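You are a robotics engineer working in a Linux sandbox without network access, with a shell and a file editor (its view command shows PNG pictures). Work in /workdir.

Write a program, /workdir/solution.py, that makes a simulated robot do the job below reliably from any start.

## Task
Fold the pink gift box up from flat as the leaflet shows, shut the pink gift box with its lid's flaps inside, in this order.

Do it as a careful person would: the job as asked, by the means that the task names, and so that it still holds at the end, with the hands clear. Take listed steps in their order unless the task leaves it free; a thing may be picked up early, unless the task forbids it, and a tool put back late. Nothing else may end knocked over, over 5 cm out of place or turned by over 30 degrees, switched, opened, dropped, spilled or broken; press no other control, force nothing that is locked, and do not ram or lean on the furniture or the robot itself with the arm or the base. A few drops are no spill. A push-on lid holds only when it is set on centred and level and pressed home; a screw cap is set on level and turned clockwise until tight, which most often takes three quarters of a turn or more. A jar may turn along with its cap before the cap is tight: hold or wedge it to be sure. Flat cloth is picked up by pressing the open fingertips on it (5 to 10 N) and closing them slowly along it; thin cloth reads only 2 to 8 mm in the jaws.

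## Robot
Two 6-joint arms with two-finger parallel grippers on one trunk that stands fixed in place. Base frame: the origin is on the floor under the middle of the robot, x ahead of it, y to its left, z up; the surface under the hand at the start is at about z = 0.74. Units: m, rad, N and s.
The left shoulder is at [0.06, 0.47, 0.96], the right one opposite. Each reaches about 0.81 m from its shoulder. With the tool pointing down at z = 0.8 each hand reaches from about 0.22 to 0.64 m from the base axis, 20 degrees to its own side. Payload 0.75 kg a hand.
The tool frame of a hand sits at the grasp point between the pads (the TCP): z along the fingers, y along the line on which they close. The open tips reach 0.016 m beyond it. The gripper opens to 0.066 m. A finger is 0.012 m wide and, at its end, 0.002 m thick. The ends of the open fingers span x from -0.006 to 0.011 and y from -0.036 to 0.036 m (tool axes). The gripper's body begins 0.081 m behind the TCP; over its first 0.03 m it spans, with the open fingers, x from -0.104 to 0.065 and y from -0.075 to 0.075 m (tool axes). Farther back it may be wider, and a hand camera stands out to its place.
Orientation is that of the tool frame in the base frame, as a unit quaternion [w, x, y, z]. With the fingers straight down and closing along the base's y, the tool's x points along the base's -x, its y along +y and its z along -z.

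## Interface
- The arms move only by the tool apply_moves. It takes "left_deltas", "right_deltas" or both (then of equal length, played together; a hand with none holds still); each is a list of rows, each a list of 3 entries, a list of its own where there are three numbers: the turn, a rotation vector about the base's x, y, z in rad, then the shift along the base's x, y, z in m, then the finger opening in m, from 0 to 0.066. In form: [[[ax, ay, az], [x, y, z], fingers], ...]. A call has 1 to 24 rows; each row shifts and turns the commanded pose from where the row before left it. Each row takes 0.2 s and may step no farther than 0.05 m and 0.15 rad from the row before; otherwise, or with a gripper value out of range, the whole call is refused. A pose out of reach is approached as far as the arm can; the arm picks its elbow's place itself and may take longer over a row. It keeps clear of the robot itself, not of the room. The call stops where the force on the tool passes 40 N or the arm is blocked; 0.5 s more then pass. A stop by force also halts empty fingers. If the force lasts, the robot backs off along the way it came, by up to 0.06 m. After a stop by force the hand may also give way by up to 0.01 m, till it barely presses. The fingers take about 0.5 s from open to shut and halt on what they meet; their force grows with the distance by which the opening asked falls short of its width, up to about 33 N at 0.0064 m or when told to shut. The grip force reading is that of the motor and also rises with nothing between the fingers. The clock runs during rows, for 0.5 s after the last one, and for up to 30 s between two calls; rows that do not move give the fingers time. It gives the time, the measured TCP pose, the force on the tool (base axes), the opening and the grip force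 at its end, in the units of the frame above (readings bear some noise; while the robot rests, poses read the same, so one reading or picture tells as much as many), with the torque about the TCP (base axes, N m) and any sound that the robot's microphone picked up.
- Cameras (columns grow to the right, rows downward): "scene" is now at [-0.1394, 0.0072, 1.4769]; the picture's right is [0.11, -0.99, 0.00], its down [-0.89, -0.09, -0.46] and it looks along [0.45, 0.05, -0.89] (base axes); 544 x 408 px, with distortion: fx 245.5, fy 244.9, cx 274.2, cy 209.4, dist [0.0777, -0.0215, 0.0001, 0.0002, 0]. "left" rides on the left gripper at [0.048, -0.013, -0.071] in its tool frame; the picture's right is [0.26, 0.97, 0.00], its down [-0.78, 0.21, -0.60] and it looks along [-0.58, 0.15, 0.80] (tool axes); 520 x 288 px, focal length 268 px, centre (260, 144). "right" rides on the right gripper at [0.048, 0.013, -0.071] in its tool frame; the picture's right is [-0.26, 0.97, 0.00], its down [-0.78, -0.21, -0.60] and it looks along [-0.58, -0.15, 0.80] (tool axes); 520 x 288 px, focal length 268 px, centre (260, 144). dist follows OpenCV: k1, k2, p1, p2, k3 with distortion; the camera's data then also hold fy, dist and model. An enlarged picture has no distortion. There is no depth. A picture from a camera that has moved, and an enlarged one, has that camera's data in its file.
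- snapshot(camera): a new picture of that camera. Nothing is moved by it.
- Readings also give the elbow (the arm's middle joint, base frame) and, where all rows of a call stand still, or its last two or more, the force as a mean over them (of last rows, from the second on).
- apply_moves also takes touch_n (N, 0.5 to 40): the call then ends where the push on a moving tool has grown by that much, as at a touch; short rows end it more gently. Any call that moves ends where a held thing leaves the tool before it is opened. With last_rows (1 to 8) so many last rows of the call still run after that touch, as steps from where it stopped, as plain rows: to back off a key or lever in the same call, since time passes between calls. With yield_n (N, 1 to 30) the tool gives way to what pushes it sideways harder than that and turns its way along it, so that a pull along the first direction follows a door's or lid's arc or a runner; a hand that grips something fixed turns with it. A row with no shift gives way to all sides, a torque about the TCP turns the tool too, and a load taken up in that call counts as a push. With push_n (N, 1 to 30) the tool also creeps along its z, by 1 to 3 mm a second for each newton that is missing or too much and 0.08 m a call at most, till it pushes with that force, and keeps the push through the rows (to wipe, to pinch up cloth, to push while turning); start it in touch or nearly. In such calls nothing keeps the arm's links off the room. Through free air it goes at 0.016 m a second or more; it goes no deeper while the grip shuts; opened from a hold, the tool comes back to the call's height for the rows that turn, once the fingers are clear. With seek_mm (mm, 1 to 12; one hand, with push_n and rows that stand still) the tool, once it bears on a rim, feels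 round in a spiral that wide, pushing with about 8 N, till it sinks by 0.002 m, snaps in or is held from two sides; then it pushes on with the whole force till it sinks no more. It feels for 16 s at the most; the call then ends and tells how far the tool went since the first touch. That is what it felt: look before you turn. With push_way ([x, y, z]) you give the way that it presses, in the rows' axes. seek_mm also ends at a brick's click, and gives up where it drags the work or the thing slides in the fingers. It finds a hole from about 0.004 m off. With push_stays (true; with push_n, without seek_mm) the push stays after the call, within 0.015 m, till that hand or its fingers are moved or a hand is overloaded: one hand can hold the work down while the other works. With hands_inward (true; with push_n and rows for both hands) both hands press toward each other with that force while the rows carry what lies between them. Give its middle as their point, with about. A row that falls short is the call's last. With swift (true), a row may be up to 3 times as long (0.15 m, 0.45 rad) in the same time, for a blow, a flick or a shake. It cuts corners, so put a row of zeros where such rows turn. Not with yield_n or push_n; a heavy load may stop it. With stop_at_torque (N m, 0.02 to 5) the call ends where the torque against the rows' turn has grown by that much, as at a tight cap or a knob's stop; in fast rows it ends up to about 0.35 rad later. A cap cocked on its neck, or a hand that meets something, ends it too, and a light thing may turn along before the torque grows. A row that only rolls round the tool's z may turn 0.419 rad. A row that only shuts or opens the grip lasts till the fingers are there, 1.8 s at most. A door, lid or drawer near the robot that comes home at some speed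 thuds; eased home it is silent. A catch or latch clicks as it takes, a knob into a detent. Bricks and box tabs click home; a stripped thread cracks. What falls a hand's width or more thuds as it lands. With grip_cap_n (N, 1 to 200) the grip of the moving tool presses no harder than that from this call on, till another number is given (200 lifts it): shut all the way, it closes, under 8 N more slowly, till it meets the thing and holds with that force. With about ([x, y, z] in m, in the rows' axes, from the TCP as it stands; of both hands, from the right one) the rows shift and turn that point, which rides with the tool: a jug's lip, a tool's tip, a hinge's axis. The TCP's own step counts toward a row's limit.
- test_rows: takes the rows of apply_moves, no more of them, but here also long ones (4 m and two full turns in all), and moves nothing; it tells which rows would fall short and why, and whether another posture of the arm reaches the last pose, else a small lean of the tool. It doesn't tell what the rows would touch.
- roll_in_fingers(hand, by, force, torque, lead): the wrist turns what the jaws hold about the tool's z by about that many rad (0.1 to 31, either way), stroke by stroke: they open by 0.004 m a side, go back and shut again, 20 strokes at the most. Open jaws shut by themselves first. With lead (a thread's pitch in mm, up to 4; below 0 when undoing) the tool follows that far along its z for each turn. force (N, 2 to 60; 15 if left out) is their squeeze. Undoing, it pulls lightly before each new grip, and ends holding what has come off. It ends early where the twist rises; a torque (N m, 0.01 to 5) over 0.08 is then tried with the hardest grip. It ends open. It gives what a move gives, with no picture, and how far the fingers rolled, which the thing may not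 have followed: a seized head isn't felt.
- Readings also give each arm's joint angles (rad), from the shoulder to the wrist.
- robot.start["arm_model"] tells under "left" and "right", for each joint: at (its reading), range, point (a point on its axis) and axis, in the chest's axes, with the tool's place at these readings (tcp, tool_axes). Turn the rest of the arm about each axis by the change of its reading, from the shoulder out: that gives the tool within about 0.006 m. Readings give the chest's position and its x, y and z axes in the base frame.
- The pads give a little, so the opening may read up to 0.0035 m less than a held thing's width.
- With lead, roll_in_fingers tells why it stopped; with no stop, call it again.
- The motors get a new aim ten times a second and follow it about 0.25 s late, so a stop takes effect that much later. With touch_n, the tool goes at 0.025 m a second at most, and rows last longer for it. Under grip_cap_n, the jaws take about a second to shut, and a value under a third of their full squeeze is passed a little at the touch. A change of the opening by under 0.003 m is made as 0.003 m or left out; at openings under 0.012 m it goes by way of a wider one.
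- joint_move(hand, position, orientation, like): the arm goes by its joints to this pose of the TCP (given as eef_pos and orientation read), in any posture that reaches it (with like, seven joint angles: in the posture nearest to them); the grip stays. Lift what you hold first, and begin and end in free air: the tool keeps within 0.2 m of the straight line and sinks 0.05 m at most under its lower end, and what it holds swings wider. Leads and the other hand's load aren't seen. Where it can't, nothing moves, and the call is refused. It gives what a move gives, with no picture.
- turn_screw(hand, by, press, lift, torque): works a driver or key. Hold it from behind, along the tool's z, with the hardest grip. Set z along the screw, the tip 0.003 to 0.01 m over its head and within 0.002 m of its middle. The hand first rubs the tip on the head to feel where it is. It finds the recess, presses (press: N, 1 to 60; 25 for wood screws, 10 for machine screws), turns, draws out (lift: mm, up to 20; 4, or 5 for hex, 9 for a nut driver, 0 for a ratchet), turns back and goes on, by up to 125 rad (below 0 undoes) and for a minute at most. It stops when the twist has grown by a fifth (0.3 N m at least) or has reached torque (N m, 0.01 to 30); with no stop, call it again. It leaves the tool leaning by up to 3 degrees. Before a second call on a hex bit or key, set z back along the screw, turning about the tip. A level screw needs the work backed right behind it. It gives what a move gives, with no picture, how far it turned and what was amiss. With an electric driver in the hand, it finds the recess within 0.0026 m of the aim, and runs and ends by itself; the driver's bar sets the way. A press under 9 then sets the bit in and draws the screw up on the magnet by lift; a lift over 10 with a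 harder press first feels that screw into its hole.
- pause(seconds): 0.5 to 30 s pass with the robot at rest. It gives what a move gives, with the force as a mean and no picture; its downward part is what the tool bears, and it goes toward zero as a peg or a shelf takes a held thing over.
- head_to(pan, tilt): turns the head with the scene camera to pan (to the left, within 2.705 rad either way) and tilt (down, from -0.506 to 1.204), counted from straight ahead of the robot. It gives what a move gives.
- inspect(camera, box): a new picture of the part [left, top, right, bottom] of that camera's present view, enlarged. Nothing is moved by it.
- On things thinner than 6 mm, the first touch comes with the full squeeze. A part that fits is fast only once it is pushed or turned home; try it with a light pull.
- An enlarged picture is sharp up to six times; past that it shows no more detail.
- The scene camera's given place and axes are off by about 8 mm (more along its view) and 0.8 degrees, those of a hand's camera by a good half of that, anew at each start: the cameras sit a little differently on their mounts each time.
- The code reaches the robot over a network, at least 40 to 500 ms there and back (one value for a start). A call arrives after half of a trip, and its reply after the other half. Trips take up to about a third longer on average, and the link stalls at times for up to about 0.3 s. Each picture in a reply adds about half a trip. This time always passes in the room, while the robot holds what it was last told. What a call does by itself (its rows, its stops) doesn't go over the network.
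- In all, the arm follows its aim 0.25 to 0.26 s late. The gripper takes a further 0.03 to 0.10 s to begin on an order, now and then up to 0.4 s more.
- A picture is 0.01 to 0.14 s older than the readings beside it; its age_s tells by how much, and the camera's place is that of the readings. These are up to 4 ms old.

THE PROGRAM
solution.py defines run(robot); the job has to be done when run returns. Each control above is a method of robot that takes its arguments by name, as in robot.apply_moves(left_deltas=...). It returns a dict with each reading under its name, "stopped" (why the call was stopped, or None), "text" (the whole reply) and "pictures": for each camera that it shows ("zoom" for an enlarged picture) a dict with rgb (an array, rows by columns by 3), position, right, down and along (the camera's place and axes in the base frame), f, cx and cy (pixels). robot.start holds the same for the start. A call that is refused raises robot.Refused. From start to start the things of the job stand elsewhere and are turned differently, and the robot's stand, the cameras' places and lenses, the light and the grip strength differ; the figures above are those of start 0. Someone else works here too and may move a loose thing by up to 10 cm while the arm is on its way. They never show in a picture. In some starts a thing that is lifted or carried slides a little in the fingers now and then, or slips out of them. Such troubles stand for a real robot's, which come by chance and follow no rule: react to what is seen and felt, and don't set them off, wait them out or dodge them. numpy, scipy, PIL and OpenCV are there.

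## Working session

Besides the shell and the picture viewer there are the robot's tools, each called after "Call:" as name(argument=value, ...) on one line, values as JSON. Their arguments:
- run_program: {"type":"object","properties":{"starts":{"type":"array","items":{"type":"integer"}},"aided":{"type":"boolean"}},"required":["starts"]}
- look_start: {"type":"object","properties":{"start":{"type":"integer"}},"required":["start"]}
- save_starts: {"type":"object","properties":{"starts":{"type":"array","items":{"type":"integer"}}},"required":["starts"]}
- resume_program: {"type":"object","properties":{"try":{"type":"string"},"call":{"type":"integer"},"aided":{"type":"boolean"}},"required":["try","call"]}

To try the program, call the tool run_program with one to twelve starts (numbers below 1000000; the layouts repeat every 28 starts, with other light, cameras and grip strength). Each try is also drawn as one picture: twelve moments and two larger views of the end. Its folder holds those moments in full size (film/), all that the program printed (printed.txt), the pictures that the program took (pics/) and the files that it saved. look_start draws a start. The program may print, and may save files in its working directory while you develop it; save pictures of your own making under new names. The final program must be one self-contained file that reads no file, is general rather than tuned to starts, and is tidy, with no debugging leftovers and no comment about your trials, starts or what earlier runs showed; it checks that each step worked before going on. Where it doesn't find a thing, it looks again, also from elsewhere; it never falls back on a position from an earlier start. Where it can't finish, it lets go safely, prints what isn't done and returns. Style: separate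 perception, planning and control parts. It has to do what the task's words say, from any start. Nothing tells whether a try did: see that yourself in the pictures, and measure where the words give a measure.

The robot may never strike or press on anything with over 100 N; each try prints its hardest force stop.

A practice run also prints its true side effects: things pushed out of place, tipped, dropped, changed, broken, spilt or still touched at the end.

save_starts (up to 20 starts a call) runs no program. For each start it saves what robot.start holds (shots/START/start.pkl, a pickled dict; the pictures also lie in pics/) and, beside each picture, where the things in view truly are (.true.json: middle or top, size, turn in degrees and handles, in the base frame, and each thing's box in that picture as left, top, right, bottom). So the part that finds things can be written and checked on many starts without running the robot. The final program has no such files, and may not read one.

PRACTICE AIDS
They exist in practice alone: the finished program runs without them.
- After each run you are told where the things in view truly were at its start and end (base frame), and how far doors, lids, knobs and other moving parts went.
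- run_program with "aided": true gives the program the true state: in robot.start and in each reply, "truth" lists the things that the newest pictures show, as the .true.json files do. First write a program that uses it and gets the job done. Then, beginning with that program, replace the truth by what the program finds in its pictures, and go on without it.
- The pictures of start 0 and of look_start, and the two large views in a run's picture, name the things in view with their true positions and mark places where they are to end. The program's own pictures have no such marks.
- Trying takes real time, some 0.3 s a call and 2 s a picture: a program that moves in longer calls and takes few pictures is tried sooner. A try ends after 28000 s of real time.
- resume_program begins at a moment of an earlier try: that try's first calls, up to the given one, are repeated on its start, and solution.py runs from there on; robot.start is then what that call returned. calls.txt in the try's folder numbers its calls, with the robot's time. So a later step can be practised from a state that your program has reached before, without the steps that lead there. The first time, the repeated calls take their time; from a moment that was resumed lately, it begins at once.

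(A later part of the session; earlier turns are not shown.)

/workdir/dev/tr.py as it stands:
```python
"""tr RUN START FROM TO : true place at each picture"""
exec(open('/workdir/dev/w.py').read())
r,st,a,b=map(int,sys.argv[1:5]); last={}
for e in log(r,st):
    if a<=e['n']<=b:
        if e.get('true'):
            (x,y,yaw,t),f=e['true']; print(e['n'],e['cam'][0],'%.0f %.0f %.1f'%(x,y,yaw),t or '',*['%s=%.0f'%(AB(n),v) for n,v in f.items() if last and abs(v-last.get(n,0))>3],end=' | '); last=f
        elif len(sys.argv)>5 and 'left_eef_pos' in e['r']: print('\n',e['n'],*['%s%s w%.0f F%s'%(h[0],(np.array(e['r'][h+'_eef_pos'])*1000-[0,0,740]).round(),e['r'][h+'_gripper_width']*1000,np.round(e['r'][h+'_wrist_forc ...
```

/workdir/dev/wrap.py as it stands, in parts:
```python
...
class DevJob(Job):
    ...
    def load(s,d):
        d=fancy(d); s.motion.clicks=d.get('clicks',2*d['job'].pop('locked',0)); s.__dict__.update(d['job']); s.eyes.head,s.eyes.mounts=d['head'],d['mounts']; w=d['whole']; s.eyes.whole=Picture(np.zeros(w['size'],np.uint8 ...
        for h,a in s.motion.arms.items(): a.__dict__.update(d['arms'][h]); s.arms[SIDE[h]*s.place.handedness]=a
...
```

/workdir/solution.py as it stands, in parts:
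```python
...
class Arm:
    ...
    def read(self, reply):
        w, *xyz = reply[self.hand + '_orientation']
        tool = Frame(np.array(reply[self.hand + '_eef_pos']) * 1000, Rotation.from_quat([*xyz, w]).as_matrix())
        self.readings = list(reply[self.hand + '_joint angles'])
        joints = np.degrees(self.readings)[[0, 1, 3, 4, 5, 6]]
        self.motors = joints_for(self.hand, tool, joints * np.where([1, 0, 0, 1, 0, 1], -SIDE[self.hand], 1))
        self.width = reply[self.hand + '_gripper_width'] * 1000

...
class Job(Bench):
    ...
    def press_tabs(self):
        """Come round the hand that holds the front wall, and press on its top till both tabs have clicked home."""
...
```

Call:
run_program(starts=[112,113,114,115,116,121], aided=true)

```text
start 112: the program ran to its end; ended at 1113 s after 579 calls; force stops 1, the hardest at 40 N; side effects: none; picture: runs/099_start112/film.png
truly, at the start (base frame, m): pink gift box middle [0.471, 0.002, 0.741], turned -1.0 degrees; pink gift box left lid wing middle [0.372, 0.198, 0.741], turned to 0.0 degrees (shut 90.0, open 0.0); pink gift box left back ear middle [0.36, 0.102, 0.741], turned to 0.0 degrees (shut 90.0, open 0.0); pink gift box lid middle [0.475, 0.193, 0.741], turned to 0.0 degrees (shut 90.0, open 0.0); pink gift box back wall middle [0.473, 0.1, 0.741], turned to -0.0 degrees (shut 90.0, open 0.0); pink gift box lid flap middle [0.477, 0.281, 0.741], turned to 0.0 degrees (shut 90.0, open 0.0); pink gift box left front ear middle [0.356, -0.096, 0.741], turned to -0.0 degrees (shut 90.0, open 0.0); pink gift box left side middle [0.358, 0.004, 0.741], turned to 0.0 degrees (shut 90.0, open 0.0); pink gift box right lid wing middle [0.579, 0.193, 0.741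], turned to 0.0 degrees (shut 90.0, open 0.0); pink gift box wall top middle [0.468, -0.122, 0.741], turned to -0.0 degrees (shut 90.0, open 0.0); pink gift box inner wall middle [0.468, -0.146, 0.741], turned to 0.0 degrees (shut 90.0, open 0.0); pink gift box front wall middle [0.469, -0.097, 0.741], turned to -0.0 degrees (shut 90.0, open 0.0); pink gift box right back ear middle [0.586, 0.097, 0.741], turned to 0.0 degrees (shut 90.0, open 0.0); pink gift box right side middle [0.584, -0.001, 0.741], turned to 0.0 degrees (shut 90.0, open 0.0); pink gift box right front ear middle [0.582, -0.101, 0.741], turned to -0.0 degrees (shut 90.0, open 0.0)
truly, at the end (base frame, m): pink gift box middle [0.418, 0.008, 0.741], turned -2.0 degrees; pink gift box wall top middle [0.416, -0.065, 0.784], turned to 91.9 degrees (shut 90.0, open 0.0); pink gift box front wall middle [0.416, -0.069, 0.763], turned to 89.3 degrees (shut 90.0, open 0.0); pink gift box inner wall middle [0.416, -0.062, 0.763], turned to 87.2 degrees (shut 90.0, open 0.0); pink gift box lid flap middle [0.416, -0.057, 0.764], turned to 85.4 degrees (shut 90.0, open 0.0); pink gift box left back ear middle [0.353, 0.083, 0.763], turned to 89.3 degrees (shut 90.0, open 0.0); pink gift box back wall middle [0.42, 0.086, 0.763], turned to 87.2 degrees (shut 90.0, open 0.0); pink gift box lid middle [0.418, 0.015, 0.783], turned to 94.2 degrees (shut 90.0, open 0.0); pink gift box left side middle [0.326, 0.011, 0.763], turned to 89.3 degrees (shut 90.0, open 0.0); pink gift box left lid wing middle [0.334, 0.015, 0.767], turned to 98.6 degrees (shut 90.0, open 0.0); pink gift box right lid wing middle [0.503, 0.01, 0.767], turned to 99.0 degrees (shut 90.0, open 0.0); pink gift box right side middle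 [0.51, 0.006, 0.763], turned to 89.3 degrees (shut 90.0, open 0.0); blue vent cap middle [0.495, 0.56, 0.748], turned -90.0 degrees; leaflet middle [0.743, -0.09, 0.873], turned -89.0 degrees; refill bottle middle [0.585, 0.56, 0.767], turned -90.0 degrees
truly, parts that move: pink gift box left lid wing turns from 90 (shut) to 0 (open) degrees: 0 at the start, -1.5 to 172 on the way, 98.6 at the end; pink gift box left back ear turns from 90 (shut) to 0 (open) degrees: 0 at the start, 0 to 148.5 on the way, 89.3 at the end; pink gift box lid turns from 90 (shut) to 0 (open) degrees: 0 at the start, -1.6 to 94.2 on the way, 94.2 at the end; pink gift box back wall turns from 90 (shut) to 0 (open) degrees: -0 at the start, -3 to 90.6 on the way, 87.2 at the end; pink gift box lid flap turns from 90 (shut) to 0 (open) degrees: 0 at the start, 0 to 118 on the way, 85.4 at the end; pink gift box left front ear turns from 90 (shut) to 0 (open) degrees: -0 at the start, -0.4 to 153.3 on the way, 89.5 at the end; pink gift box left side turns from 90 (shut) to 0 (open) degrees: 0 at the start, 0 to 133.3 on the way, 89.3 at the end; pink gift box right lid wing turns from 90 (shut) to 0 (open) degrees: 0 at the start, -0.1 to 172 on the way, 99 at the end
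While rolling the front wall in: a move was stopped in row 4 (left hand): the force on the tool passed its limit at 40 N.

start 113: the program ran to its end; ended at 1216 s after 597 calls; force stops 0; side effects: none; picture: runs/099_start113/film.png
truly, at the start (base frame, m): pink gift box middle [0.488, -0.023, 0.741], turned 11.0 degrees; pink gift box left front ear middle [0.396, -0.143, 0.741], turned to -0.0 degrees (shut 90.0, open 0.0); pink gift box left side middle [0.377, -0.044, 0.741], turned to 0.0 degrees (shut 90.0, open 0.0); pink gift box left back ear middle [0.359, 0.052, 0.741], turned to 0.0 degrees (shut 90.0, open 0.0); pink gift box left lid wing middle [0.35, 0.148, 0.741], turned to 0.0 degrees (shut 90.0, open 0.0); pink gift box front wall middle [0.507, -0.119, 0.741], turned to -0.0 degrees (shut 90.0, open 0.0); pink gift box wall top middle [0.512, -0.143, 0.741], turned to -0.0 degrees (shut 90.0, open 0.0); pink gift box inner wall middle [0.516, -0.167, 0.741], turned to 0.0 degrees (shut 90.0, open 0.0); pink gift box lid middle [0.452, 0.165, 0.741], turned to 0.0 degrees (shut 90.0, open 0.0); pink gift box back wall middle [0.47, 0.074, 0.741], turned to -0.0 degrees (shut 90.0, open 0.0); pink gift box lid flap middle [0.435, 0.252, 0.741], turned to 0.0 degrees (shut 90.0, open 0.0); pink gift box right front ear middle [0.618, -0.099, 0.741], turned to -0.0 degrees (shut 90.0, open 0.0); pink gift box right side middle [0.599, -0.001, 0.741], turned to 0.0 degrees (shut 90.0, open 0.0); pink gift box right lid wing middle [0.553, 0.188, 0.741], turned to 0.0 degrees (shut 90.0, open 0.0); pink gift box right back ear middle [0.58, 0.095, 0.741], turned to 0.0 degrees (shut 90.0, open 0.0)
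truly, at the end (base frame, m): pink gift box middle [0.416, -0.004, 0.741], turned -1.0 degrees; pink gift box wall top middle [0.414, -0.077, 0.784], turned to 92.4 degrees (shut 90.0, open 0.0); pink gift box front wall middle [0.414, -0.08, 0.763], turned to 89.3 degrees (shut 90.0, open 0.0); pink gift box inner wall middle [0.414, -0.073, 0.763], turned to 86.7 degrees (shut 90.0, open 0.0); pink gift box lid flap middle [0.414, -0.069, 0.765], turned to 85.8 degrees (shut 90.0, open 0.0); pink gift box back wall middle [0.418, 0.074, 0.763], turned to 87.2 degrees (shut 90.0, open 0.0); pink gift box left back ear middle [0.351, 0.072, 0.763], turned to 89.3 degrees (shut 90.0, open 0.0); pink gift box lid middle [0.416, 0.004, 0.783], turned to 93.8 degrees (shut 90.0, open 0.0); pink gift box left lid wing middle [0.332, 0.003, 0.767], turned to 99.5 degrees (shut 90.0, open 0.0); pink gift box left side middle [0.324, -0.001, 0.763], turned to 89.4 degrees (shut 90.0, open 0.0); pink gift box right lid wing middle [0.501, -0.001, 0.767], turned to 99.2 degrees (shut 90.0, open 0.0); pink gift box right side middle [0.508, -0.006, 0.763], turned to 89.4 degrees (shut 90.0, open 0.0); blue vent cap middle [0.495, 0.56, 0.748], turned -90.0 degrees; refill bottle middle [0.585, 0.56, 0.767], turned -90.0 degrees; leaflet middle [0.741, 0.013, 0.873], turned -90.0 degrees
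truly, parts that move: pink gift box left front ear turns from 90 (shut) to 0 (open) degrees: -0 at the start, -0.2 to 151.4 on the way, 89.5 at the end; pink gift box left side turns from 90 (shut) to 0 (open) degrees: 0 at the start, 0 to 133.8 on the way, 89.4 at the end; pink gift box left back ear turns from 90 (shut) to 0 (open) degrees: 0 at the start, 0 to 151.1 on the way, 89.3 at the end; pink gift box left lid wing turns from 90 (shut) to 0 (open) degrees: 0 at the start, -1.5 to 172 on the way, 99.5 at the end; pink gift box front wall turns from 90 (shut) to 0 (open) degrees: -0 at the start, -1.8 to 91.4 on the way, 89.3 at the end; pink gift box wall top turns from 90 (shut) to 0 (open) degrees: -0 at the start, -0.2 to 98 on the way, 92.4 at the end; pink gift box inner wall turns from 90 (shut) to 0 (open) degrees: 0 at the start, 0 to 111.3 on the way, 86.7 at the end; pink gift box lid turns from 90 (shut) to 0 (open) degrees: 0 at the start, -2.9 to 93.8 on the way, 93.8 at the end

start 114: the program ran to its end; ended at 998 s after 553 calls; force stops 0; side effects: none; picture: runs/099_start114/film.png
truly, at the start (base frame, m): pink gift box middle [0.483, -0.078, 0.741], turned -177.0 degrees; pink gift box right lid wing middle [0.39, -0.278, 0.741], turned to 0.0 degrees (shut 90.0, open 0.0); pink gift box right back ear middle [0.375, -0.182, 0.741], turned to 0.0 degrees (shut 90.0, open 0.0); pink gift box lid middle [0.493, -0.269, 0.741], turned to 0.0 degrees (shut 90.0, open 0.0); pink gift box back wall middle [0.488, -0.176, 0.741], turned to -0.0 degrees (shut 90.0, open 0.0); pink gift box lid flap middle [0.498, -0.358, 0.741], turned to 0.0 degrees (shut 90.0, open 0.0); pink gift box right front ear middle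 [0.364, 0.016, 0.741], turned to -0.0 degrees (shut 90.0, open 0.0); pink gift box right side middle [0.37, -0.084, 0.741], turned to 0.0 degrees (shut 90.0, open 0.0); pink gift box left lid wing middle [0.596, -0.267, 0.741], turned to 0.0 degrees (shut 90.0, open 0.0); pink gift box left back ear middle [0.601, -0.17, 0.741], turned to 0.0 degrees (shut 90.0, open 0.0); pink gift box inner wall middle [0.475, 0.069, 0.741], turned to 0.0 degrees (shut 90.0, open 0.0); pink gift box wall top middle [0.476, 0.045, 0.741], turned to -0.0 degrees (shut 90.0, open 0.0); pink gift box front wall middle [0.477, 0.02, 0.741], turned to -0.0 degrees (shut 90.0, open 0.0); pink gift box left side middle [0.596, -0.072, 0.741], turned to 0.0 degrees (shut 90.0, open 0.0); leaflet middle [0.725, -0.051, 0.873], turned -85.0 degrees; pink gift box left front ear middle [0.59, 0.028, 0.741], turned to -0.0 degrees (shut 90.0, open 0.0)
truly, at the end (base frame, m): pink gift box middle [0.414, -0.007, 0.741], turned -179.0 degrees; pink gift box wall top middle [0.413, 0.066, 0.784], turned to 91.9 degrees (shut 90.0, open 0.0); pink gift box front wall middle [0.413, 0.07, 0.763], turned to 89.3 degrees (shut 90.0, open 0.0); pink gift box right front ear middle [0.348, 0.065, 0.763], turned to 89.5 degrees (shut 90.0, open 0.0); pink gift box inner wall middle [0.413, 0.062, 0.763], turned to 87.2 degrees (shut 90.0, open 0.0); pink gift box lid flap middle [0.413, 0.058, 0.764], turned to 85.3 degrees (shut 90.0, open 0.0); pink gift box back wall middle [0.416, -0.085, 0.763], turned to 87.2 degrees (shut 90.0, open 0.0); pink gift box right back ear middle [0.348, -0.082, 0.763], turned to 89.4 degrees (shut 90.0, open 0.0); pink gift box lid middle [0.414, -0.014, 0.783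], turned to 94.3 degrees (shut 90.0, open 0.0); pink gift box right side middle [0.322, -0.009, 0.763], turned to 89.4 degrees (shut 90.0, open 0.0); pink gift box right lid wing middle [0.329, -0.013, 0.766], turned to 98.1 degrees (shut 90.0, open 0.0); pink gift box left lid wing middle [0.499, -0.01, 0.766], turned to 98.5 degrees (shut 90.0, open 0.0); pink gift box left side middle [0.506, -0.006, 0.763], turned to 89.4 degrees (shut 90.0, open 0.0); blue vent cap middle [0.495, 0.51, 0.748], turned -90.0 degrees; leaflet middle [0.725, -0.051, 0.873], turned -85.0 degrees; refill bottle middle [0.585, 0.51, 0.767], turned -90.0 degrees
truly, parts that move: pink gift box right lid wing turns from 90 (shut) to 0 (open) degrees: 0 at the start, -1.5 to 172 on the way, 98.1 at the end; pink gift box right back ear turns from 90 (shut) to 0 (open) degrees: 0 at the start, 0 to 151.6 on the way, 89.4 at the end; pink gift box lid turns from 90 (shut) to 0 (open) degrees: 0 at the start, -1.6 to 94.3 on the way, 94.3 at the end; pink gift box back wall turns from 90 (shut) to 0 (open) degrees: -0 at the start, -4 to 90.6 on the way, 87.2 at the end; pink gift box lid flap turns from 90 (shut) to 0 (open) degrees: 0 at the start, 0 to 118.2 on the way, 85.3 at the end; pink gift box right front ear turns from 90 (shut) to 0 (open) degrees: -0 at the start, -0.2 to 153.8 on the way, 89.5 at the end; pink gift box right side turns from 90 (shut) to 0 (open) degrees: 0 at the start, 0 to 134 on the way, 89.4 at the end; pink gift box left lid wing turns from 90 (shut) to 0 (open) degrees: 0 at the start, -0.1 to 172 on the way, 98.5 at the end

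start 115: the program ran to its end; ended at 1186 s after 627 calls; force stops 1, the hardest at 40 N; side effects: none; picture: runs/099_start115/film.png
truly, at the start (base frame, m): pink gift box middle [0.467, -0.048, 0.741], turned 0.0 degrees; pink gift box left front ear middle [0.355, -0.149, 0.741], turned to -0.0 degrees (shut 90.0, open 0.0); pink gift box wall top middle [0.468, -0.171, 0.741], turned to -0.0 degrees (shut 90.0, open 0.0); pink gift box front wall middle [0.468, -0.146, 0.741], turned to -0.0 degrees (shut 90.0, open 0.0); pink gift box inner wall middle [0.468, -0.196, 0.741], turned to 0.0 degrees (shut 90.0, open 0.0); pink gift box left lid wing middle [0.363, 0.145, 0.741], turned to 0.0 degrees (shut 90.0, open 0.0); pink gift box left side middle [0.354, -0.049, 0.741], turned to 0.0 degrees (shut 90.0, open 0.0); pink gift box left back ear middle [0.354, 0.049, 0.741], turned to 0.0 degrees (shut 90.0, open 0.0); pink gift box lid middle [0.466, 0.143, 0.741], turned to 0.0 degrees (shut 90.0, open 0.0); pink gift box back wall middle [0.467, 0.05, 0.741], turned to -0.0 degrees (shut 90.0, open 0.0); pink gift box lid flap middle [0.466, 0.232, 0.741], turned to 0.0 degrees (shut 90.0, open 0.0); pink gift box right front ear middle [0.581, -0.148, 0.741], turned to -0.0 degrees (shut 90.0, open 0.0); pink gift box right side middle [0.581, -0.047, 0.741], turned to 0.0 degrees (shut 90.0, open 0.0); pink gift box right lid wing middle [0.57, 0.147, 0.741], turned to 0.0 degrees (shut 90.0, open 0.0); pink gift box right back ear middle [0.58, 0.05, 0.741], turned to 0.0 degrees (shut 90.0, open 0.0); leaflet middle [0.737, 0.015, 0.873], turned -88.0 degrees
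truly, at the end (base frame, m): pink gift box middle [0.417, 0.011, 0.741], turned -1.0 degrees; pink gift box wall top middle [0.416, -0.062, 0.784], turned to 91.6 degrees (shut 90.0, open 0.0); pink gift box front wall middle [0.416, -0.066, 0.763], turned to 89.3 degrees (shut 90.0, open 0.0); pink gift box inner wall middle [0.416, -0.058, 0.763], turned to 87.5 degrees (shut 90.0, open 0.0); pink gift box lid flap middle [0.416, -0.054, 0.764], turned to 85.6 degrees (shut 90.0, open 0.0); pink gift box back wall middle [0.418, 0.089, 0.763], turned to 87.2 degrees (shut 90.0, open 0.0); pink gift box left back ear middle [0.35, 0.086, 0.763], turned to 89.3 degrees (shut 90.0, open 0.0); pink gift box lid middle [0.417, 0.018, 0.783], turned to 93.9 degrees (shut 90.0, open 0.0); pink gift box left side middle [0.325, 0.012, 0.763], turned to 89.3 degrees (shut 90.0, open 0.0); pink gift box left lid wing middle [0.332, 0.017, 0.767], turned to 98.4 degrees (shut 90.0, open 0.0); pink gift box right lid wing middle [0.501, 0.015, 0.767], turned to 99.4 degrees (shut 90.0, open 0.0); pink gift box right side middle [0.509, 0.01, 0.763], turned to 89.3 degrees (shut 90.0, open 0.0); blue vent cap middle [0.495, 0.51, 0.748], turned -90.0 degrees; refill bottle middle [0.585, 0.51, 0.767], turned -90.0 degrees; leaflet middle [0.737, 0.015, 0.873], turned -88.0 degrees; parts block middle [0.53, 0.61, 0.763], turned -90.0 degrees
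truly, parts that move: pink gift box left front ear turns from 90 (shut) to 0 (open) degrees: -0 at the start, -0 to 153.4 on the way, 89.5 at the end; pink gift box wall top turns from 90 (shut) to 0 (open) degrees: -0 at the start, -0.3 to 98.1 on the way, 91.6 at the end; pink gift box front wall turns from 90 (shut) to 0 (open) degrees: -0 at the start, -1.5 to 91.5 on the way, 89.3 at the end; pink gift box inner wall turns from 90 (shut) to 0 (open) degrees: 0 at the start, 0 to 110.7 on the way, 87.5 at the end; pink gift box left lid wing turns from 90 (shut) to 0 (open) degrees: 0 at the start, -1.5 to 172 on the way, 98.4 at the end; pink gift box left side turns from 90 (shut) to 0 (open) degrees: 0 at the start, 0 to 133.5 on the way, 89.3 at the end; pink gift box left back ear turns from 90 (shut) to 0 (open) degrees: 0 at the start, 0 to 151.9 on the way, 89.3 at the end; pink gift box lid turns from 90 (shut) to 0 (open) degrees: 0 at the start, -1.6 to 93.9 on the way, 93.9 at the end
While rolling the front wall in: the front wall does not close.
While rolling the front wall in: a move was stopped in row 5 (left hand): the force on the tool passed its limit at 40 N.

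start 116: the program ran to its end; ended at 1083 s after 579 calls; force stops 0; side effects: none; picture: runs/099_start116/film.png
truly, at the start (base frame, m): pink gift box middle [0.491, -0.042, 0.741], turned 4.0 degrees; pink gift box left front ear middle [0.385, -0.15, 0.741], turned to -0.0 degrees (shut 90.0, open 0.0); pink gift box inner wall middle [0.501, -0.189, 0.741], turned to 0.0 degrees (shut 90.0, open 0.0); pink gift box wall top middle [0.5, -0.165, 0.741], turned to -0.0 degrees (shut 90.0, open 0.0); pink gift box front wall middle [0.498, -0.14, 0.741], turned to -0.0 degrees (shut 90.0, open 0.0); pink gift box left side middle [0.378, -0.05, 0.741], turned to 0.0 degrees (shut 90.0, open 0.0); pink gift box left lid wing middle [0.374, 0.145, 0.741], turned to 0.0 degrees (shut 90.0, open 0.0); pink gift box left back ear middle [0.371, 0.048, 0.741], turned to 0.0 degrees (shut 90.0, open 0.0); pink gift box right front ear middle [0.611, -0.134, 0.741], turned to -0.0 degrees (shut 90.0, open 0.0); pink gift box lid middle [0.477, 0.149, 0.741], turned to 0.0 degrees (shut 90.0, open 0.0); pink gift box right side middle [0.604, -0.034, 0.741], turned to 0.0 degrees (shut 90.0, open 0.0); pink gift box back wall middle [0.484, 0.056, 0.741], turned to -0.0 degrees (shut 90.0, open 0.0); pink gift box lid flap middle [0.471, 0.237, 0.741], turned to 0.0 degrees (shut 90.0, open 0.0); pink gift box right back ear middle [0.597, 0.064, 0.741], turned to 0.0 degrees (shut 90.0, open 0.0)
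truly, at the end (base frame, m): pink gift box middle [0.418, 0.008, 0.741], turned -1.0 degrees; pink gift box wall top middle [0.417, -0.065, 0.784], turned to 91.8 degrees (shut 90.0, open 0.0); pink gift box front wall middle [0.417, -0.068, 0.763], turned to 89.3 degrees (shut 90.0, open 0.0); pink gift box inner wall middle [0.417, -0.061, 0.763], turned to 87.2 degrees (shut 90.0, open 0.0); pink gift box lid flap middle [0.417, -0.057, 0.763], turned to 85.1 degrees (shut 90.0, open 0.0); pink gift box left back ear middle [0.353, 0.083, 0.763], turned to 89.6 degrees (shut 90.0, open 0.0); pink gift box back wall middle [0.42, 0.086, 0.763], turned to 87.4 degrees (shut 90.0, open 0.0); pink gift box lid middle [0.419, 0.015, 0.782], turned to 94.5 degrees (shut 90.0, open 0.0); pink gift box left side middle [0.327, 0.01, 0.763], turned to 89.5 degrees (shut 90.0, open 0.0); pink gift box left lid wing middle [0.334, 0.015, 0.766], turned to 98.6 degrees (shut 90.0, open 0.0); pink gift box right lid wing middle [0.503, 0.011, 0.766], turned to 99.4 degrees (shut 90.0, open 0.0); pink gift box right side middle [0.51, 0.006, 0.763], turned to 89.5 degrees (shut 90.0, open 0.0); blue vent cap middle [0.495, 0.56, 0.748], turned -90.0 degrees; refill bottle middle [0.585, 0.56, 0.767], turned -90.0 degrees; leaflet middle [0.747, 0.009, 0.873], turned -90.0 degrees
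truly, parts that move: pink gift box left front ear turns from 90 (shut) to 0 (open) degrees: -0 at the start, -0.3 to 153.7 on the way, 89.5 at the end; pink gift box inner wall turns from 90 (shut) to 0 (open) degrees: 0 at the start, 0 to 111.9 on the way, 87.2 at the end; pink gift box wall top turns from 90 (shut) to 0 (open) degrees: -0 at the start, -0.3 to 98.6 on the way, 91.8 at the end; pink gift box front wall turns from 90 (shut) to 0 (open) degrees: -0 at the start, -1.8 to 91.4 on the way, 89.3 at the end; pink gift box left side turns from 90 (shut) to 0 (open) degrees: 0 at the start, 0 to 134.4 on the way, 89.5 at the end; pink gift box left lid wing turns from 90 (shut) to 0 (open) degrees: 0 at the start, -1.5 to 172 on the way, 98.6 at the end; pink gift box left back ear turns from 90 (shut) to 0 (open) degrees: 0 at the start, -0.2 to 149.3 on the way, 89.6 at the end; pink gift box right front ear turns from 90 (shut) to 0 (open) degrees: -0 at the start, -1.1 to 148.2 on the way, 89.5 at the end

start 121: the program ran to its end; ended at 1162 s after 602 calls; force stops 0; side effects: none; picture: runs/099_start121/film.png
truly, at the start (base frame, m): pink gift box middle [0.452, -0.016, 0.741], turned -9.0 degrees; pink gift box inner wall middle [0.43, -0.162, 0.741], turned to 0.0 degrees (shut 90.0, open 0.0); pink gift box wall top middle [0.433, -0.138, 0.741], turned to -0.0 degrees (shut 90.0, open 0.0); pink gift box left back ear middle [0.355, 0.097, 0.741], turned to 0.0 degrees (shut 90.0, open 0.0); pink gift box front wall middle [0.437, -0.113, 0.741], turned to -0.0 degrees (shut 90.0, open 0.0); pink gift box left front ear middle [0.325, -0.098, 0.741], turned to 0.0 degrees (shut 90.0, open 0.0); pink gift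 box left lid wing middle [0.379, 0.191, 0.741], turned to 0.0 degrees (shut 90.0, open 0.0); pink gift box left side middle [0.34, 0.001, 0.741], turned to 0.0 degrees (shut 90.0, open 0.0); pink gift box back wall middle [0.466, 0.081, 0.741], turned to -0.0 degrees (shut 90.0, open 0.0); pink gift box lid middle [0.48, 0.173, 0.741], turned to 0.0 degrees (shut 90.0, open 0.0); pink gift box right front ear middle [0.548, -0.132, 0.741], turned to -0.0 degrees (shut 90.0, open 0.0); pink gift box lid flap middle [0.494, 0.261, 0.741], turned to 0.0 degrees (shut 90.0, open 0.0); pink gift box right side middle [0.564, -0.033, 0.741], turned to 0.0 degrees (shut 90.0, open 0.0); pink gift box right back ear middle [0.578, 0.064, 0.741], turned to 0.0 degrees (shut 90.0, open 0.0); pink gift box right lid wing middle [0.583, 0.16, 0.741], turned to 0.0 degrees (shut 90.0, open 0.0); leaflet middle [0.741, 0.02, 0.873], turned -90.0 degrees
truly, at the end (base frame, m): pink gift box middle [0.418, 0.003, 0.741], turned 0.0 degrees; pink gift box wall top middle [0.417, -0.071, 0.784], turned to 91.5 degrees (shut 90.0, open 0.0); pink gift box front wall middle [0.417, -0.074, 0.763], turned to 89.3 degrees (shut 90.0, open 0.0); pink gift box inner wall middle [0.417, -0.067, 0.763], turned to 87.5 degrees (shut 90.0, open 0.0); pink gift box lid flap middle [0.417, -0.062, 0.763], turned to 85.2 degrees (shut 90.0, open 0.0); pink gift box back wall middle [0.419, 0.081, 0.763], turned to 87.2 degrees (shut 90.0, open 0.0); pink gift box left back ear middle [0.351, 0.077, 0.763], turned to 89.3 degrees (shut 90.0, open 0.0); pink gift box lid middle [0.418, 0.01, 0.782], turned to 94.3 degrees (shut 90.0, open 0.0); pink gift box left side middle [0.326, 0.004,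 0.763], turned to 89.4 degrees (shut 90.0, open 0.0); pink gift box left lid wing middle [0.334, 0.008, 0.766], turned to 98.8 degrees (shut 90.0, open 0.0); pink gift box right lid wing middle [0.503, 0.007, 0.766], turned to 99.0 degrees (shut 90.0, open 0.0); pink gift box right side middle [0.51, 0.002, 0.763], turned to 89.4 degrees (shut 90.0, open 0.0); blue vent cap middle [0.495, 0.56, 0.748], turned -90.0 degrees; refill bottle middle [0.585, 0.56, 0.767], turned -90.0 degrees; leaflet middle [0.741, 0.02, 0.873], turned -90.0 degrees
truly, parts that move: pink gift box inner wall turns from 90 (shut) to 0 (open) degrees: 0 at the start, 0 to 110.5 on the way, 87.5 at the end; pink gift box wall top turns from 90 (shut) to 0 (open) degrees: -0 at the start, -0.3 to 98.2 on the way, 91.5 at the end; pink gift box left back ear turns from 90 (shut) to 0 (open) degrees: 0 at the start, 0 to 151.3 on the way, 89.3 at the end; pink gift box front wall turns from 90 (shut) to 0 (open) degrees: -0 at the start, -1.1 to 91.1 on the way, 89.3 at the end; pink gift box left front ear turns from 90 (shut) to 0 (open) degrees: 0 at the start, 0 to 153.6 on the way, 89.5 at the end; pink gift box left lid wing turns from 90 (shut) to 0 (open) degrees: 0 at the start, -1.4 to 172 on the way, 98.8 at the end; pink gift box left side turns from 90 (shut) to 0 (open) degrees: 0 at the start, 0 to 133.5 on the way, 89.4 at the end; pink gift box back wall turns from 90 (shut) to 0 (open) degrees: -0 at the start, -2.2 to 90.6 on the way, 87.2 at the end
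```

```bash
cd /workdir; dev/o 99 112 | grep -A8 "== rolling" | head -30; dev/o 99 115 | grep -A8 "== rolling" | head -40
```

```text
270 == rolling the front wall in t=496
316 !! heard: click, click
319 !! stopped in row 4 (left hand): the force on the tool passed its limit at 40 N 
319 MISHAP a move was stopped in row 4 (left hand): the force on the tool passed its limit at 40 N roll_front:1594/press_tabs:1616/go:1209
320   . off 6.3 z 1.68 tilt 0 429 -29 1 L[-85 -61 48]e[0 0 0]w0 F[ 9 -68 17]e[-5 6 1]w9
330  seen 436 -32 2.8   IW=98(saw 89) WT=81(saw 98) NFE=90(saw 84) FW=89 FFE=90(saw 82) NS=89 FS=91
330 == raising the wings t=610
377  seen 412 -196 0.6   NW=72 IW=98(saw 89) WT=81(saw 98) NFE=90(saw 84) FW=24 FFE=90(saw 82)
377 == raising the far wing t=717
264 == rolling the front wall in t=473
298 MISHAP the front wall does not close roll_front:1591/squeeze_front:1564
299   . 432 -40 2 IW=70 NFE=90 WT=91 FW=88 FFE=90 NS=89 FS=92 L[96 38 32]e[4 6 0]w2 F[ 17 -67 27]e[ 5 7 12]w15
310  seen 441 -36 2.5   IW=40(saw -2) WT=56(saw 95) FW=51
310 == rolling the front wall in t=563
372 !! heard: click, click
375 !! stopped in row 5 (left hand): the force on the tool passed its limit at 40 N 
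375 MISHAP a move was stopped in row 5 (left hand): the force on the tool passed its limit at 40 N roll_front:1594/press_tabs:1616/go:1209
376   . off 6.3 z 1.78 tilt 0 410 -24 1 L[-86 -57 48]e[0 0 0]w0 F[ 5 -62 22]e[-7 13 7]w9
386  seen 420 -33 0.9   IW=99(saw 103) NFE=90 WT=80 FW=89 FFE=90 NS=89 FS=91
386 == raising the wings t=706
431  seen 411 -197 0.6   IW=99(saw 103) NW=72 FW=24
431 == raising the far wing t=807
```

```bash
cd /workdir; python3 dev/replay.py 99 112 270 308 322 | cut -c1-170; python3 dev/tr.py 99 112 308 322 lr; sed -n 1603,1620p runs/099_start112/solution.py
```

```text
308 l 8 sum [-150.8  169.7   59.7] cmd-meas [ 0.1 -3.7  9.1] F [9.2, -5.6, -2.8] push [0. 0. 0.] way [-1. -1.  1.] sag [0.1 1.2 0.9] True 
308 r 0 sum  cmd-meas [-0.1 -2.9 -6.4] F [-0.7, 0.3, 13.8] push [ 0.  0. -7.] way [-1.  1.  1.] sag [-0.1  1.2  0.6] True 
310 l 11 sum [ -63.5 -172.8  -82.6] cmd-meas [ 2.8 -4.2  4.5] F [-0.9, 3.6, 3.4] push [0. 0. 0.] way [-1.  1.  1.] sag [0.3 0.1 0.8] True 
310 r 0 sum  cmd-meas [-0.1 -2.9 -6.2] F [0.3, 0.8, 13.7] push [ 0.  0. -7.] way [-1.  1.  1.] sag [-0.1  1.2  0.6] True 
311 l 6 sum [  12.8 -114.4   -6. ] cmd-meas [ 4.  -5.4  9.6] F [-3.0, 13.5, 2.9] push [0. 0. 0.] way [-1.  1. -1.] sag [-0.3  0.9  1.1] True 
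311 r 0 sum  cmd-meas [-0.3 -3.  -6.3] F [0.1, 1.9, 13.1] push [ 0.  0. -7.] way [-1.  1.  1.] sag [-0.1  1.2  0.6] True 
312 l 2 sum [ 32.    5.1 -17.3] cmd-meas [ 1.9 -7.4  8.7] F [-3.7, 12.8, 3.7] push [0. 0. 0.] way [ 1.  1. -1.] sag [-0.5  0.9  1.3] True 
312 r 0 sum  cmd-meas [-0.3 -3.  -6.3] F [0.1, 0.4, 12.6] push [ 0.  0. -7.] way [-1.  1.  1.] sag [-0.1  1.2  0.6] True 
313 l 2 sum [-9.5 -5.6 -1.1] cmd-meas [ 4.7 -4.4  9.3] F [-1.8, 6.1, 3.3] push [0. 0. 0.] way [-1.  1. -1.] sag [0.1 0.7 1.4] True 
313 r 0 sum  cmd-meas [-0.3 -3.  -6.2] F [-0.5, 0.9, 13.0] push [ 0.  0. -7.] way [-1.  1.  1.] sag [-0.1  1.2  0.6] True 
314 l 2 sum [ 9.9  6.3 14.7] cmd-meas [ 3.9 -5.4 26.7] F [4.9, -16.0, -6.6] push [0. 0. 0.] way [ 1. -1.  1.] sag [-0.5  1.   1. ] True 
314 r 0 sum  cmd-meas [-0.3 -3.  -6.2] F [0.1, 0.8, 12.8] push [ 0.  0. -7.] way [-1.  1.  1.] sag [-0.1  1.2  0.6] True 
315 l 2 sum [ -7.6  -4.  -25.7] cmd-meas [ 3.5 -4.4  8.4] F [-3.4, 9.2, 3.0] push [0. 0. 0.] way [-1.  1. -1.] sag [0.  1.3 0.8] True 
315 r 0 sum  cmd-meas [-0.3 -2.9 -6.1] F [-0.1, 1.3, 13.6] push [ 0.  0. -7.] way [-1.  1.  1.] sag [-0.1  1.2  0.6] True 
316 l 6 sum [ -6.8  14.5 -31.7] cmd-meas [ -2.7   8.7 -17. ] F [2.7, -6.5, 12.9] push [  0.   0. -13.] way [-1.  1.  1.] sag [0.  1.3 0.8] True 
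316 r 0 sum  cmd-meas [-0.4 -3.  -6. ] F [0.2, -0.4, 11.9] push [ 0.  0. -7.] way [-1.  1.  1.] sag [-0.1  1.2  0.6] True 
317 l 5 sum [ -3.2   6.3 -14.1] cmd-meas [ -5.5  14.6 -31.2] F [2.5, 2.3, -8.2] push [  0.   0. -20.] way [-1.  1.  1.] sag [0.  1.3 0.8] True 
317 r 0 sum  cmd-meas [-0.2 -3.2 -6. ] F [-1.4, -0.2, 13.9] push [ 0.  0. -7.] way [-1.  1.  1.] sag [-0.1  1.2  0.6] True 
318 l 5 sum [ -2.8   5.6 -11.9] cmd-meas [ -7.1  18.  -43.3] F [7.8, -19.7, -17.1] push [  0.   0. -26.] way [-1.  1.  1.] sag [0.  1.3 0.8] True 
318 r 0 sum  cmd-meas [ 0.9 -4.3 -6.2] F [-0.9, 0.6, 13.1] push [ 0.  0. -7.] way [-1.  1.  1.] sag [-0.1  1.2  0.6] True 
319 l 8 sum [  8.7 -29.3  74.8] cmd-meas [  5.8 -18.7  31.7] F [-3.8, 8.6, 0.9] push [0. 0. 0.] way [-1. -1. -1.] sag [0.  1.3 0.8] True stopped in row 4 
319 r 0 sum  cmd-meas [ 4.4 -7.8 -6.1] F [0.8, 2.0, 0.2] push [ 0.  0. -7.] way [-1.  1.  1.] sag [-0.1  1.2  0.6] True stopped in row 4 
While rolling the front wall in: a move was stopped in row 4 (left hand): the force on the tool passed its limit at 40 N.
321 l 3 sum [ 2.2 -6.7 19.2] cmd-meas [-5.5 -6.  13.7] F [0.7, 3.4, -5.6] push [0. 0. 0.] way [0. 0. 0.] sag [0.  1.3 0.8] False 
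321 r 3 sum [11.5 -1.2  6.5] cmd-meas [ 3.5 -1.4  0.8] F [-8.5, -6.0, 2.5] push [0. 0. 0.] way [-1.  1. -1.] sag [-0.1  1.2  0.6] False 
322 l 3 sum [-35.   11.3  42.1] cmd-meas [-2.9  2.4  9.6] F [4.1, -13.9, -5.0] push [0. 0. 0.] way [-1. -1.  1.] sag [0.  1.3 0.8] False 
322 r 0 sum  cmd-meas [1.1 0.7 0.5] F [-6.0, -6.2, 1.6] push [0. 0. 0.] way [-1.  1. -1.] sag [-0.1  1.2  0.6] False 

 308 l[382. 184. 176.] w66 F[ 9. -6. -3.] r[ 448. -101.   34.] w9 F[-1.  0. 14.] 309 s 430 -35 3.8  | 
 310 l[316.  12.  98.] w0 F[-1.  4.  3.] r[ 448. -101.   34.] w9 F[ 0.  1. 14.] 
 311 l[ 327. -102.   87.] w0 F[-3. 14.  3.] r[ 449. -101.   34.] w9 F[ 0.  2. 13.] 
 312 l[361. -94.  71.] w0 F[-4. 13.  4.] r[ 449. -101.   34.] w9 F[ 0.  0. 13.] 
 313 l[ 349. -103.   69.] w0 F[-2.  6.  3.] r[ 449. -101.   34.] w9 F[-0.  1. 13.] 
 314 l[360. -96.  66.] w0 F[  5. -16.  -7.] r[ 449. -101.   34.] w9 F[ 0.  1. 13.] 
 315 l[ 352. -101.   59.] w0 F[-3.  9.  3.] r[ 449. -101.   34.] w9 F[-0.  1. 14.] 
 316 l[352. -99.  53.] w0 F[ 3. -6. 13.] r[ 449. -101.   33.] w9 F[ 0. -0. 12.] 
 317 l[351. -99.  53.] w0 F[ 2.  2. -8.] r[ 448. -100.   33.] w9 F[-1. -0. 14.] 
 318 l[350. -97.  53.] w0 F[  8. -20. -17.] r[447. -99.  34.] w9 F[-1.  1. 13.] 
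 319 l[346. -89.  53.] w0 F[-4.  9.  1.] r[444. -96.  34.] w9 F[1. 2. 0.] 320 s 429 -29 0.6  IW=99 WT=81 | 
 321 l[354. -90.  58.] w0 F[ 1.  3. -6.] r[452. -96.  39.] w9 F[-8. -6.  2.] 
 322 l[316. -87. 105.] w0 F[  4. -14.  -5.] r[454. -98.  40.] w9 F[-6. -6.  2.]         self.stand_back(0, LID)
        self.track()
        self.travel({LID: aside})
        self.travel({LID: beside})
        for inward in (6, 2.5, 9.5):
            self.sink(LID, aside._replace(tip=np.array([-77, inward - HALF_Y, WALL + 7])), 15)
            for force in (13, 20, 26):
                if not self.locked:
                    self.push(LID, -UP * force)
                    self.go(LID, dwell=3)
            self.push(LID, ZERO)
            self.go(LID, self.pose(LID), dwell=2)
            self.go(LID, self.pose(LID).raised(16), step=4, dwell=1)
            self.go(LID, beside, step=8, free=True)
            if self.locked:
                break
        self.travel({LID: aside})
```

```bash
cd /workdir; python3 - <<'E'
import glob,re,os
last=None
for d in sorted(glob.glob('runs/*'),key=lambda x:x):
    f=d+'/solution.py'
    if not os.path.exists(f): continue
    s=open(f).read(); m=re.findall(r'    def press_tabs.*?(?=\n    def |\nclass |\n\n\n)',s,re.S)
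    if m and m[-1]!=last:
        last=m[-1]; body=last.split('\n'); print(d); print('\n'.join(body[2:]))
E
```

```text
runs/058_start0
        self.motion.heard = ''
        self.hold_down(FRONT, self.wall_top(0, 0).raised(2))
        for force in (20, 27, 33):
            self.push(FRONT, -UP * force)
            self.go(FRONT, dwell=3)
            if 'click' in self.motion.heard:
                break
        self.expect({'front wall': 90, 'wall top': 90, 'inner wall': 90})
        self.ease_off(FRONT)
        self.locked = 'click' in self.motion.heard

runs/060_start3
        for x in (0, -45, 45):
            self.hold_down(FRONT, self.wall_top(x, 0).raised(2))
            for force in (20, 27):
                self.push(FRONT, -UP * force)
                self.go(FRONT, dwell=3)
                if self.motion.heard.count('click') >= 2:
                    break
            self.expect({'wall top': 88, 'inner wall': 92})
            self.ease_off(FRONT)
            self.locked = self.motion.heard.count('click') >= 2
            if self.locked:
                return

runs/062_start1
        for x in (0, -45, 45):
            self.hold_down(FRONT, self.wall_top(x, 0).raised(2))
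            for force in (20, 27):
                self.push(FRONT, -UP * force)
                self.go(FRONT, dwell=3)
                if self.motion.heard.count('click') >= 2:
                    break
            self.assume({'wall top': 88, 'inner wall': 92})
            self.ease_off(FRONT)
            self.locked = self.motion.heard.count('click') >= 2
            if self.locked:
                return

runs/071_start2
        aside = Pose(np.array([-105, 40, 100]), lean(-25, 45, 90), 0.0)
        self.travel({LID: aside})
        for inward in (6, 2.5, 9.5):
            self.hold_down(LID, aside._replace(tip=np.array([-75, inward - HALF_Y, WALL + 7])))
            for force in (20, 26):
                if not self.locked:
                    self.push(LID, -UP * force)
                    self.go(LID, dwell=3)
            self.ease_off(LID)
            if self.locked:
                self.assume({'wall top': 90, 'inner wall': 90})
                break
        self.travel({LID: aside})

runs/086_start30
        aside = Pose(np.array([-105, 40, 100]), lean(-25, 45, 90), 0.0)
        self.travel({LID: aside})
        for inward in (6, 2.5, 9.5):
            self.come(LID, aside._replace(tip=np.array([-75, inward - HALF_Y, WALL + 7])), above=15)
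            for force in (13, 20, 26):
                if not self.locked:
                    self.push(LID, -UP * force)
                    self.go(LID, dwell=3)
            self.ease_off(LID)
            if self.locked:
                self.assume({'wall top': 90, 'inner wall': 90})
                break
        self.travel({LID: aside})

runs/087_start29
        aside = Pose(np.array([-105, 40, 100]), lean(-25, 45, 90), 0.0)
        self.track()
        self.travel({LID: aside})
        for inward in (6, 2.5, 9.5):
            pose = aside._replace(tip=np.array([-75, inward - HALF_Y, WALL + 7]))
            self.travel({LID: pose.raised(50)})
            self.sink(LID, pose, 15)
            for force in (13, 20, 26):
                if not self.locked:
                    self.push(LID, -UP * force)
                    self.go(LID, dwell=3)
            self.ease_off(LID)
            if self.locked:
                break
        self.travel({LID: aside})

runs/088_start28
        aside = Pose(np.array([-105, 40, 100]), lean(-25, 45, 90), 0.0)
        beside = aside._replace(tip=np.array([-105, 6 - HALF_Y, 82]))
        self.stand_back(0, LID)
        self.track()
        self.travel({LID: aside})
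        self.travel({LID: beside})
        for inward in (6, 2.5, 9.5):
            self.sink(LID, aside._replace(tip=np.array([-77, inward - HALF_Y, WALL + 7])), 15)
            for force in (13, 20, 26):
                if not self.locked:
                    self.push(LID, -UP * force)
                    self.go(LID, dwell=3)
            self.push(LID, ZERO)
            self.go(LID, self.pose(LID).raised(16), beside, free=True)
            if self.locked:
                break
        self.travel({LID: aside})

runs/091_start28
        aside = Pose(np.array([-105, 40, 100]), lean(-25, 45, 90), 0.0)
        beside = aside._replace(tip=np.array([-105, 6 - HALF_Y, 82]))
        self.stand_back(0, LID)
        self.track()
        self.travel({LID: aside})
        self.travel({LID: beside})
        for inward in (6, 2.5, 9.5):
            self.sink(LID, aside._replace(tip=np.array([-77, inward - HALF_Y, WALL + 7])), 15)
            for force in (13, 20, 26):
                if not self.locked:
                    self.push(LID, -UP * force)
                    self.go(LID, dwell=3)
            self.push(LID, ZERO)
            self.go(LID, self.pose(LID), self.pose(LID).raised(16), beside, step=8, free=True)
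            if self.locked:
                break
        self.travel({LID: aside})

runs/092_start56
        aside = Pose(np.array([-105, 40, 100]), lean(-25, 45, 90), 0.0)
        beside = aside._replace(tip=np.array([-105, 6 - HALF_Y, 82]))
        self.stand_back(0, LID)
        self.track()
        self.travel({LID: aside})
        self.travel({LID: beside})
        for inward in (6, 2.5, 9.5):
            self.sink(LID, aside._replace(tip=np.array([-77, inward - HALF_Y, WALL + 7])), 15)
            for force in (13, 20, 26):
                if not self.locked:
                    self.push(LID, -UP * force)
                    self.go(LID, dwell=3)
            self.push(LID, ZERO)
            self.go(LID, self.pose(LID), dwell=2)
            self.go(LID, self.pose(LID).raised(16), step=4, dwell=1)
            self.go(LID, beside, step=8, free=True)
            if self.locked:
                break
        self.travel({LID: aside})
```

```bash
cd /workdir; python3 - <<'E'
import pickle,cv2,numpy as np
L=pickle.load(open('runs/099_start112/log.pkl','rb'))
e=[e for e in L if e['n']==320][0]
im=cv2.imdecode(e['pic']['rgb'],1); print(im.shape); cv2.imwrite('/tmp/m.png',cv2.resize(im,None,fx=2,fy=2,interpolation=cv2.INTER_CUBIC))
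E
```

```text
(410, 544, 3)
```

View /tmp/m.png

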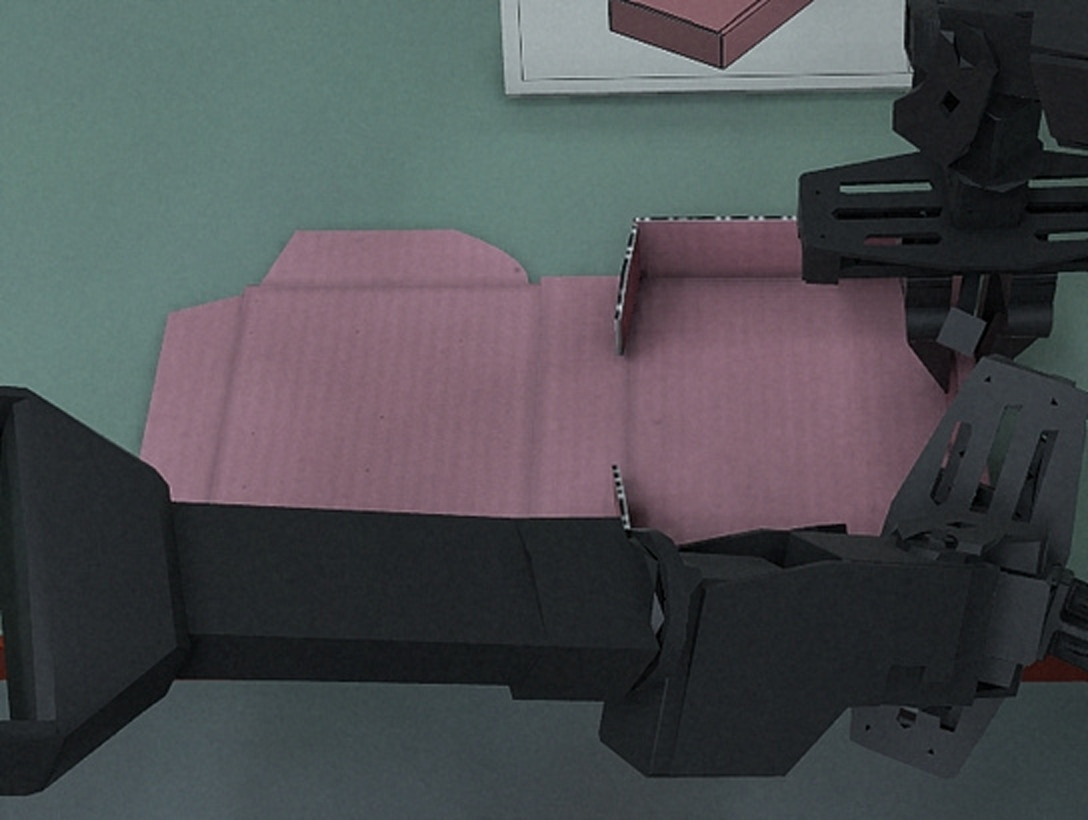

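```bash
cd /workdir; cat dev/mk; ls dev
```

```text
#!/usr/bin/env python3
"""mk [final] [until=..] [watch=a,b] [from=RUN:START:CALL,...]"""
import sys,glob,pickle,shutil,time
a=dict(x.split('=') if '=' in x else (x,1) for x in sys.argv[1:]); s=''.join(open(f).read() for f in sorted(glob.glob('/workdir/src/*.py')))
shutil.copytree('/workdir/src',time.strftime('/workdir/dev/bak/%d_%H%M%S'))
if 'final' not in a:
    S=[]
    for spec in filter(None,a.get('from','').split(',')):
        r,i,n=map(int,spec.split(':')); L=pickle.load(open(f'/workdir/runs/{r:03d}_start{i}/log.pkl','rb')); e=[e for e in L if e['n']==n][0]
        prev=[x['r'] for x in L if x['n']<=n and 'left_eef_pos' in x['r']][-1]
        S.append((n,e['check'],prev,list(map(float,e['pic']['position']))))
    s+=f"\nSTATES={S!r}\nUNTIL={a.get('until')!r}\nWATCH={[w for w in a.get('watch','').split(',') if w]!r}\n"+open('/workdir/dev/wrap.py').read()+(open('/workdir/dev/'+a['x']).read() if 'x' in a else '')
compile(s,'solution.py','exec'); open('/workdir/solution.py','w').write(s)
a_geometry_old.py
akin.py
b
b_vision_old.py
bak
build.py
cal.pkl
dry.py
e1.py
e10.py
e11.py
e12.py
e13.py
e14.py
e15.py
e16.py
e17.py
e18.py
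e19.py
e2.py
e20.py
e21.py
e22.py
e23.py
e24.py
e25.py
e26.py
e27.py
e28.py
e29.py
e3.py
e30.py
e4.py
e5.py
e6.py
e7.py
e8.py
e9.py
ed.py
ends.py
film.py
final_candidate1.py
final_candidate2.py
geo0.py
kin.py
lib0.py
lib1.py
lib2.py
lift.py
mc.py
mk
mock.py
o
p1.py
p2.py
p3.py
plot.py
prim.py
prim_ok.py
q1.py
q2.py
q3.py
rect.py
replay.py
sheet.py
shove.py
t1.py
t2.py
t3.py
t4.py
t5.py
t6.py
t7.py
t8.py
t9.py
tr.py
v1.py
v2.py
v3.py
v4.py
v5.py
v6.py
v7.py
v8.py
v9.py
vt.py
w.py
w1.py
w2.py
w3.py
wrap.py
x1.py
x_dip.py
x_sync.py
```

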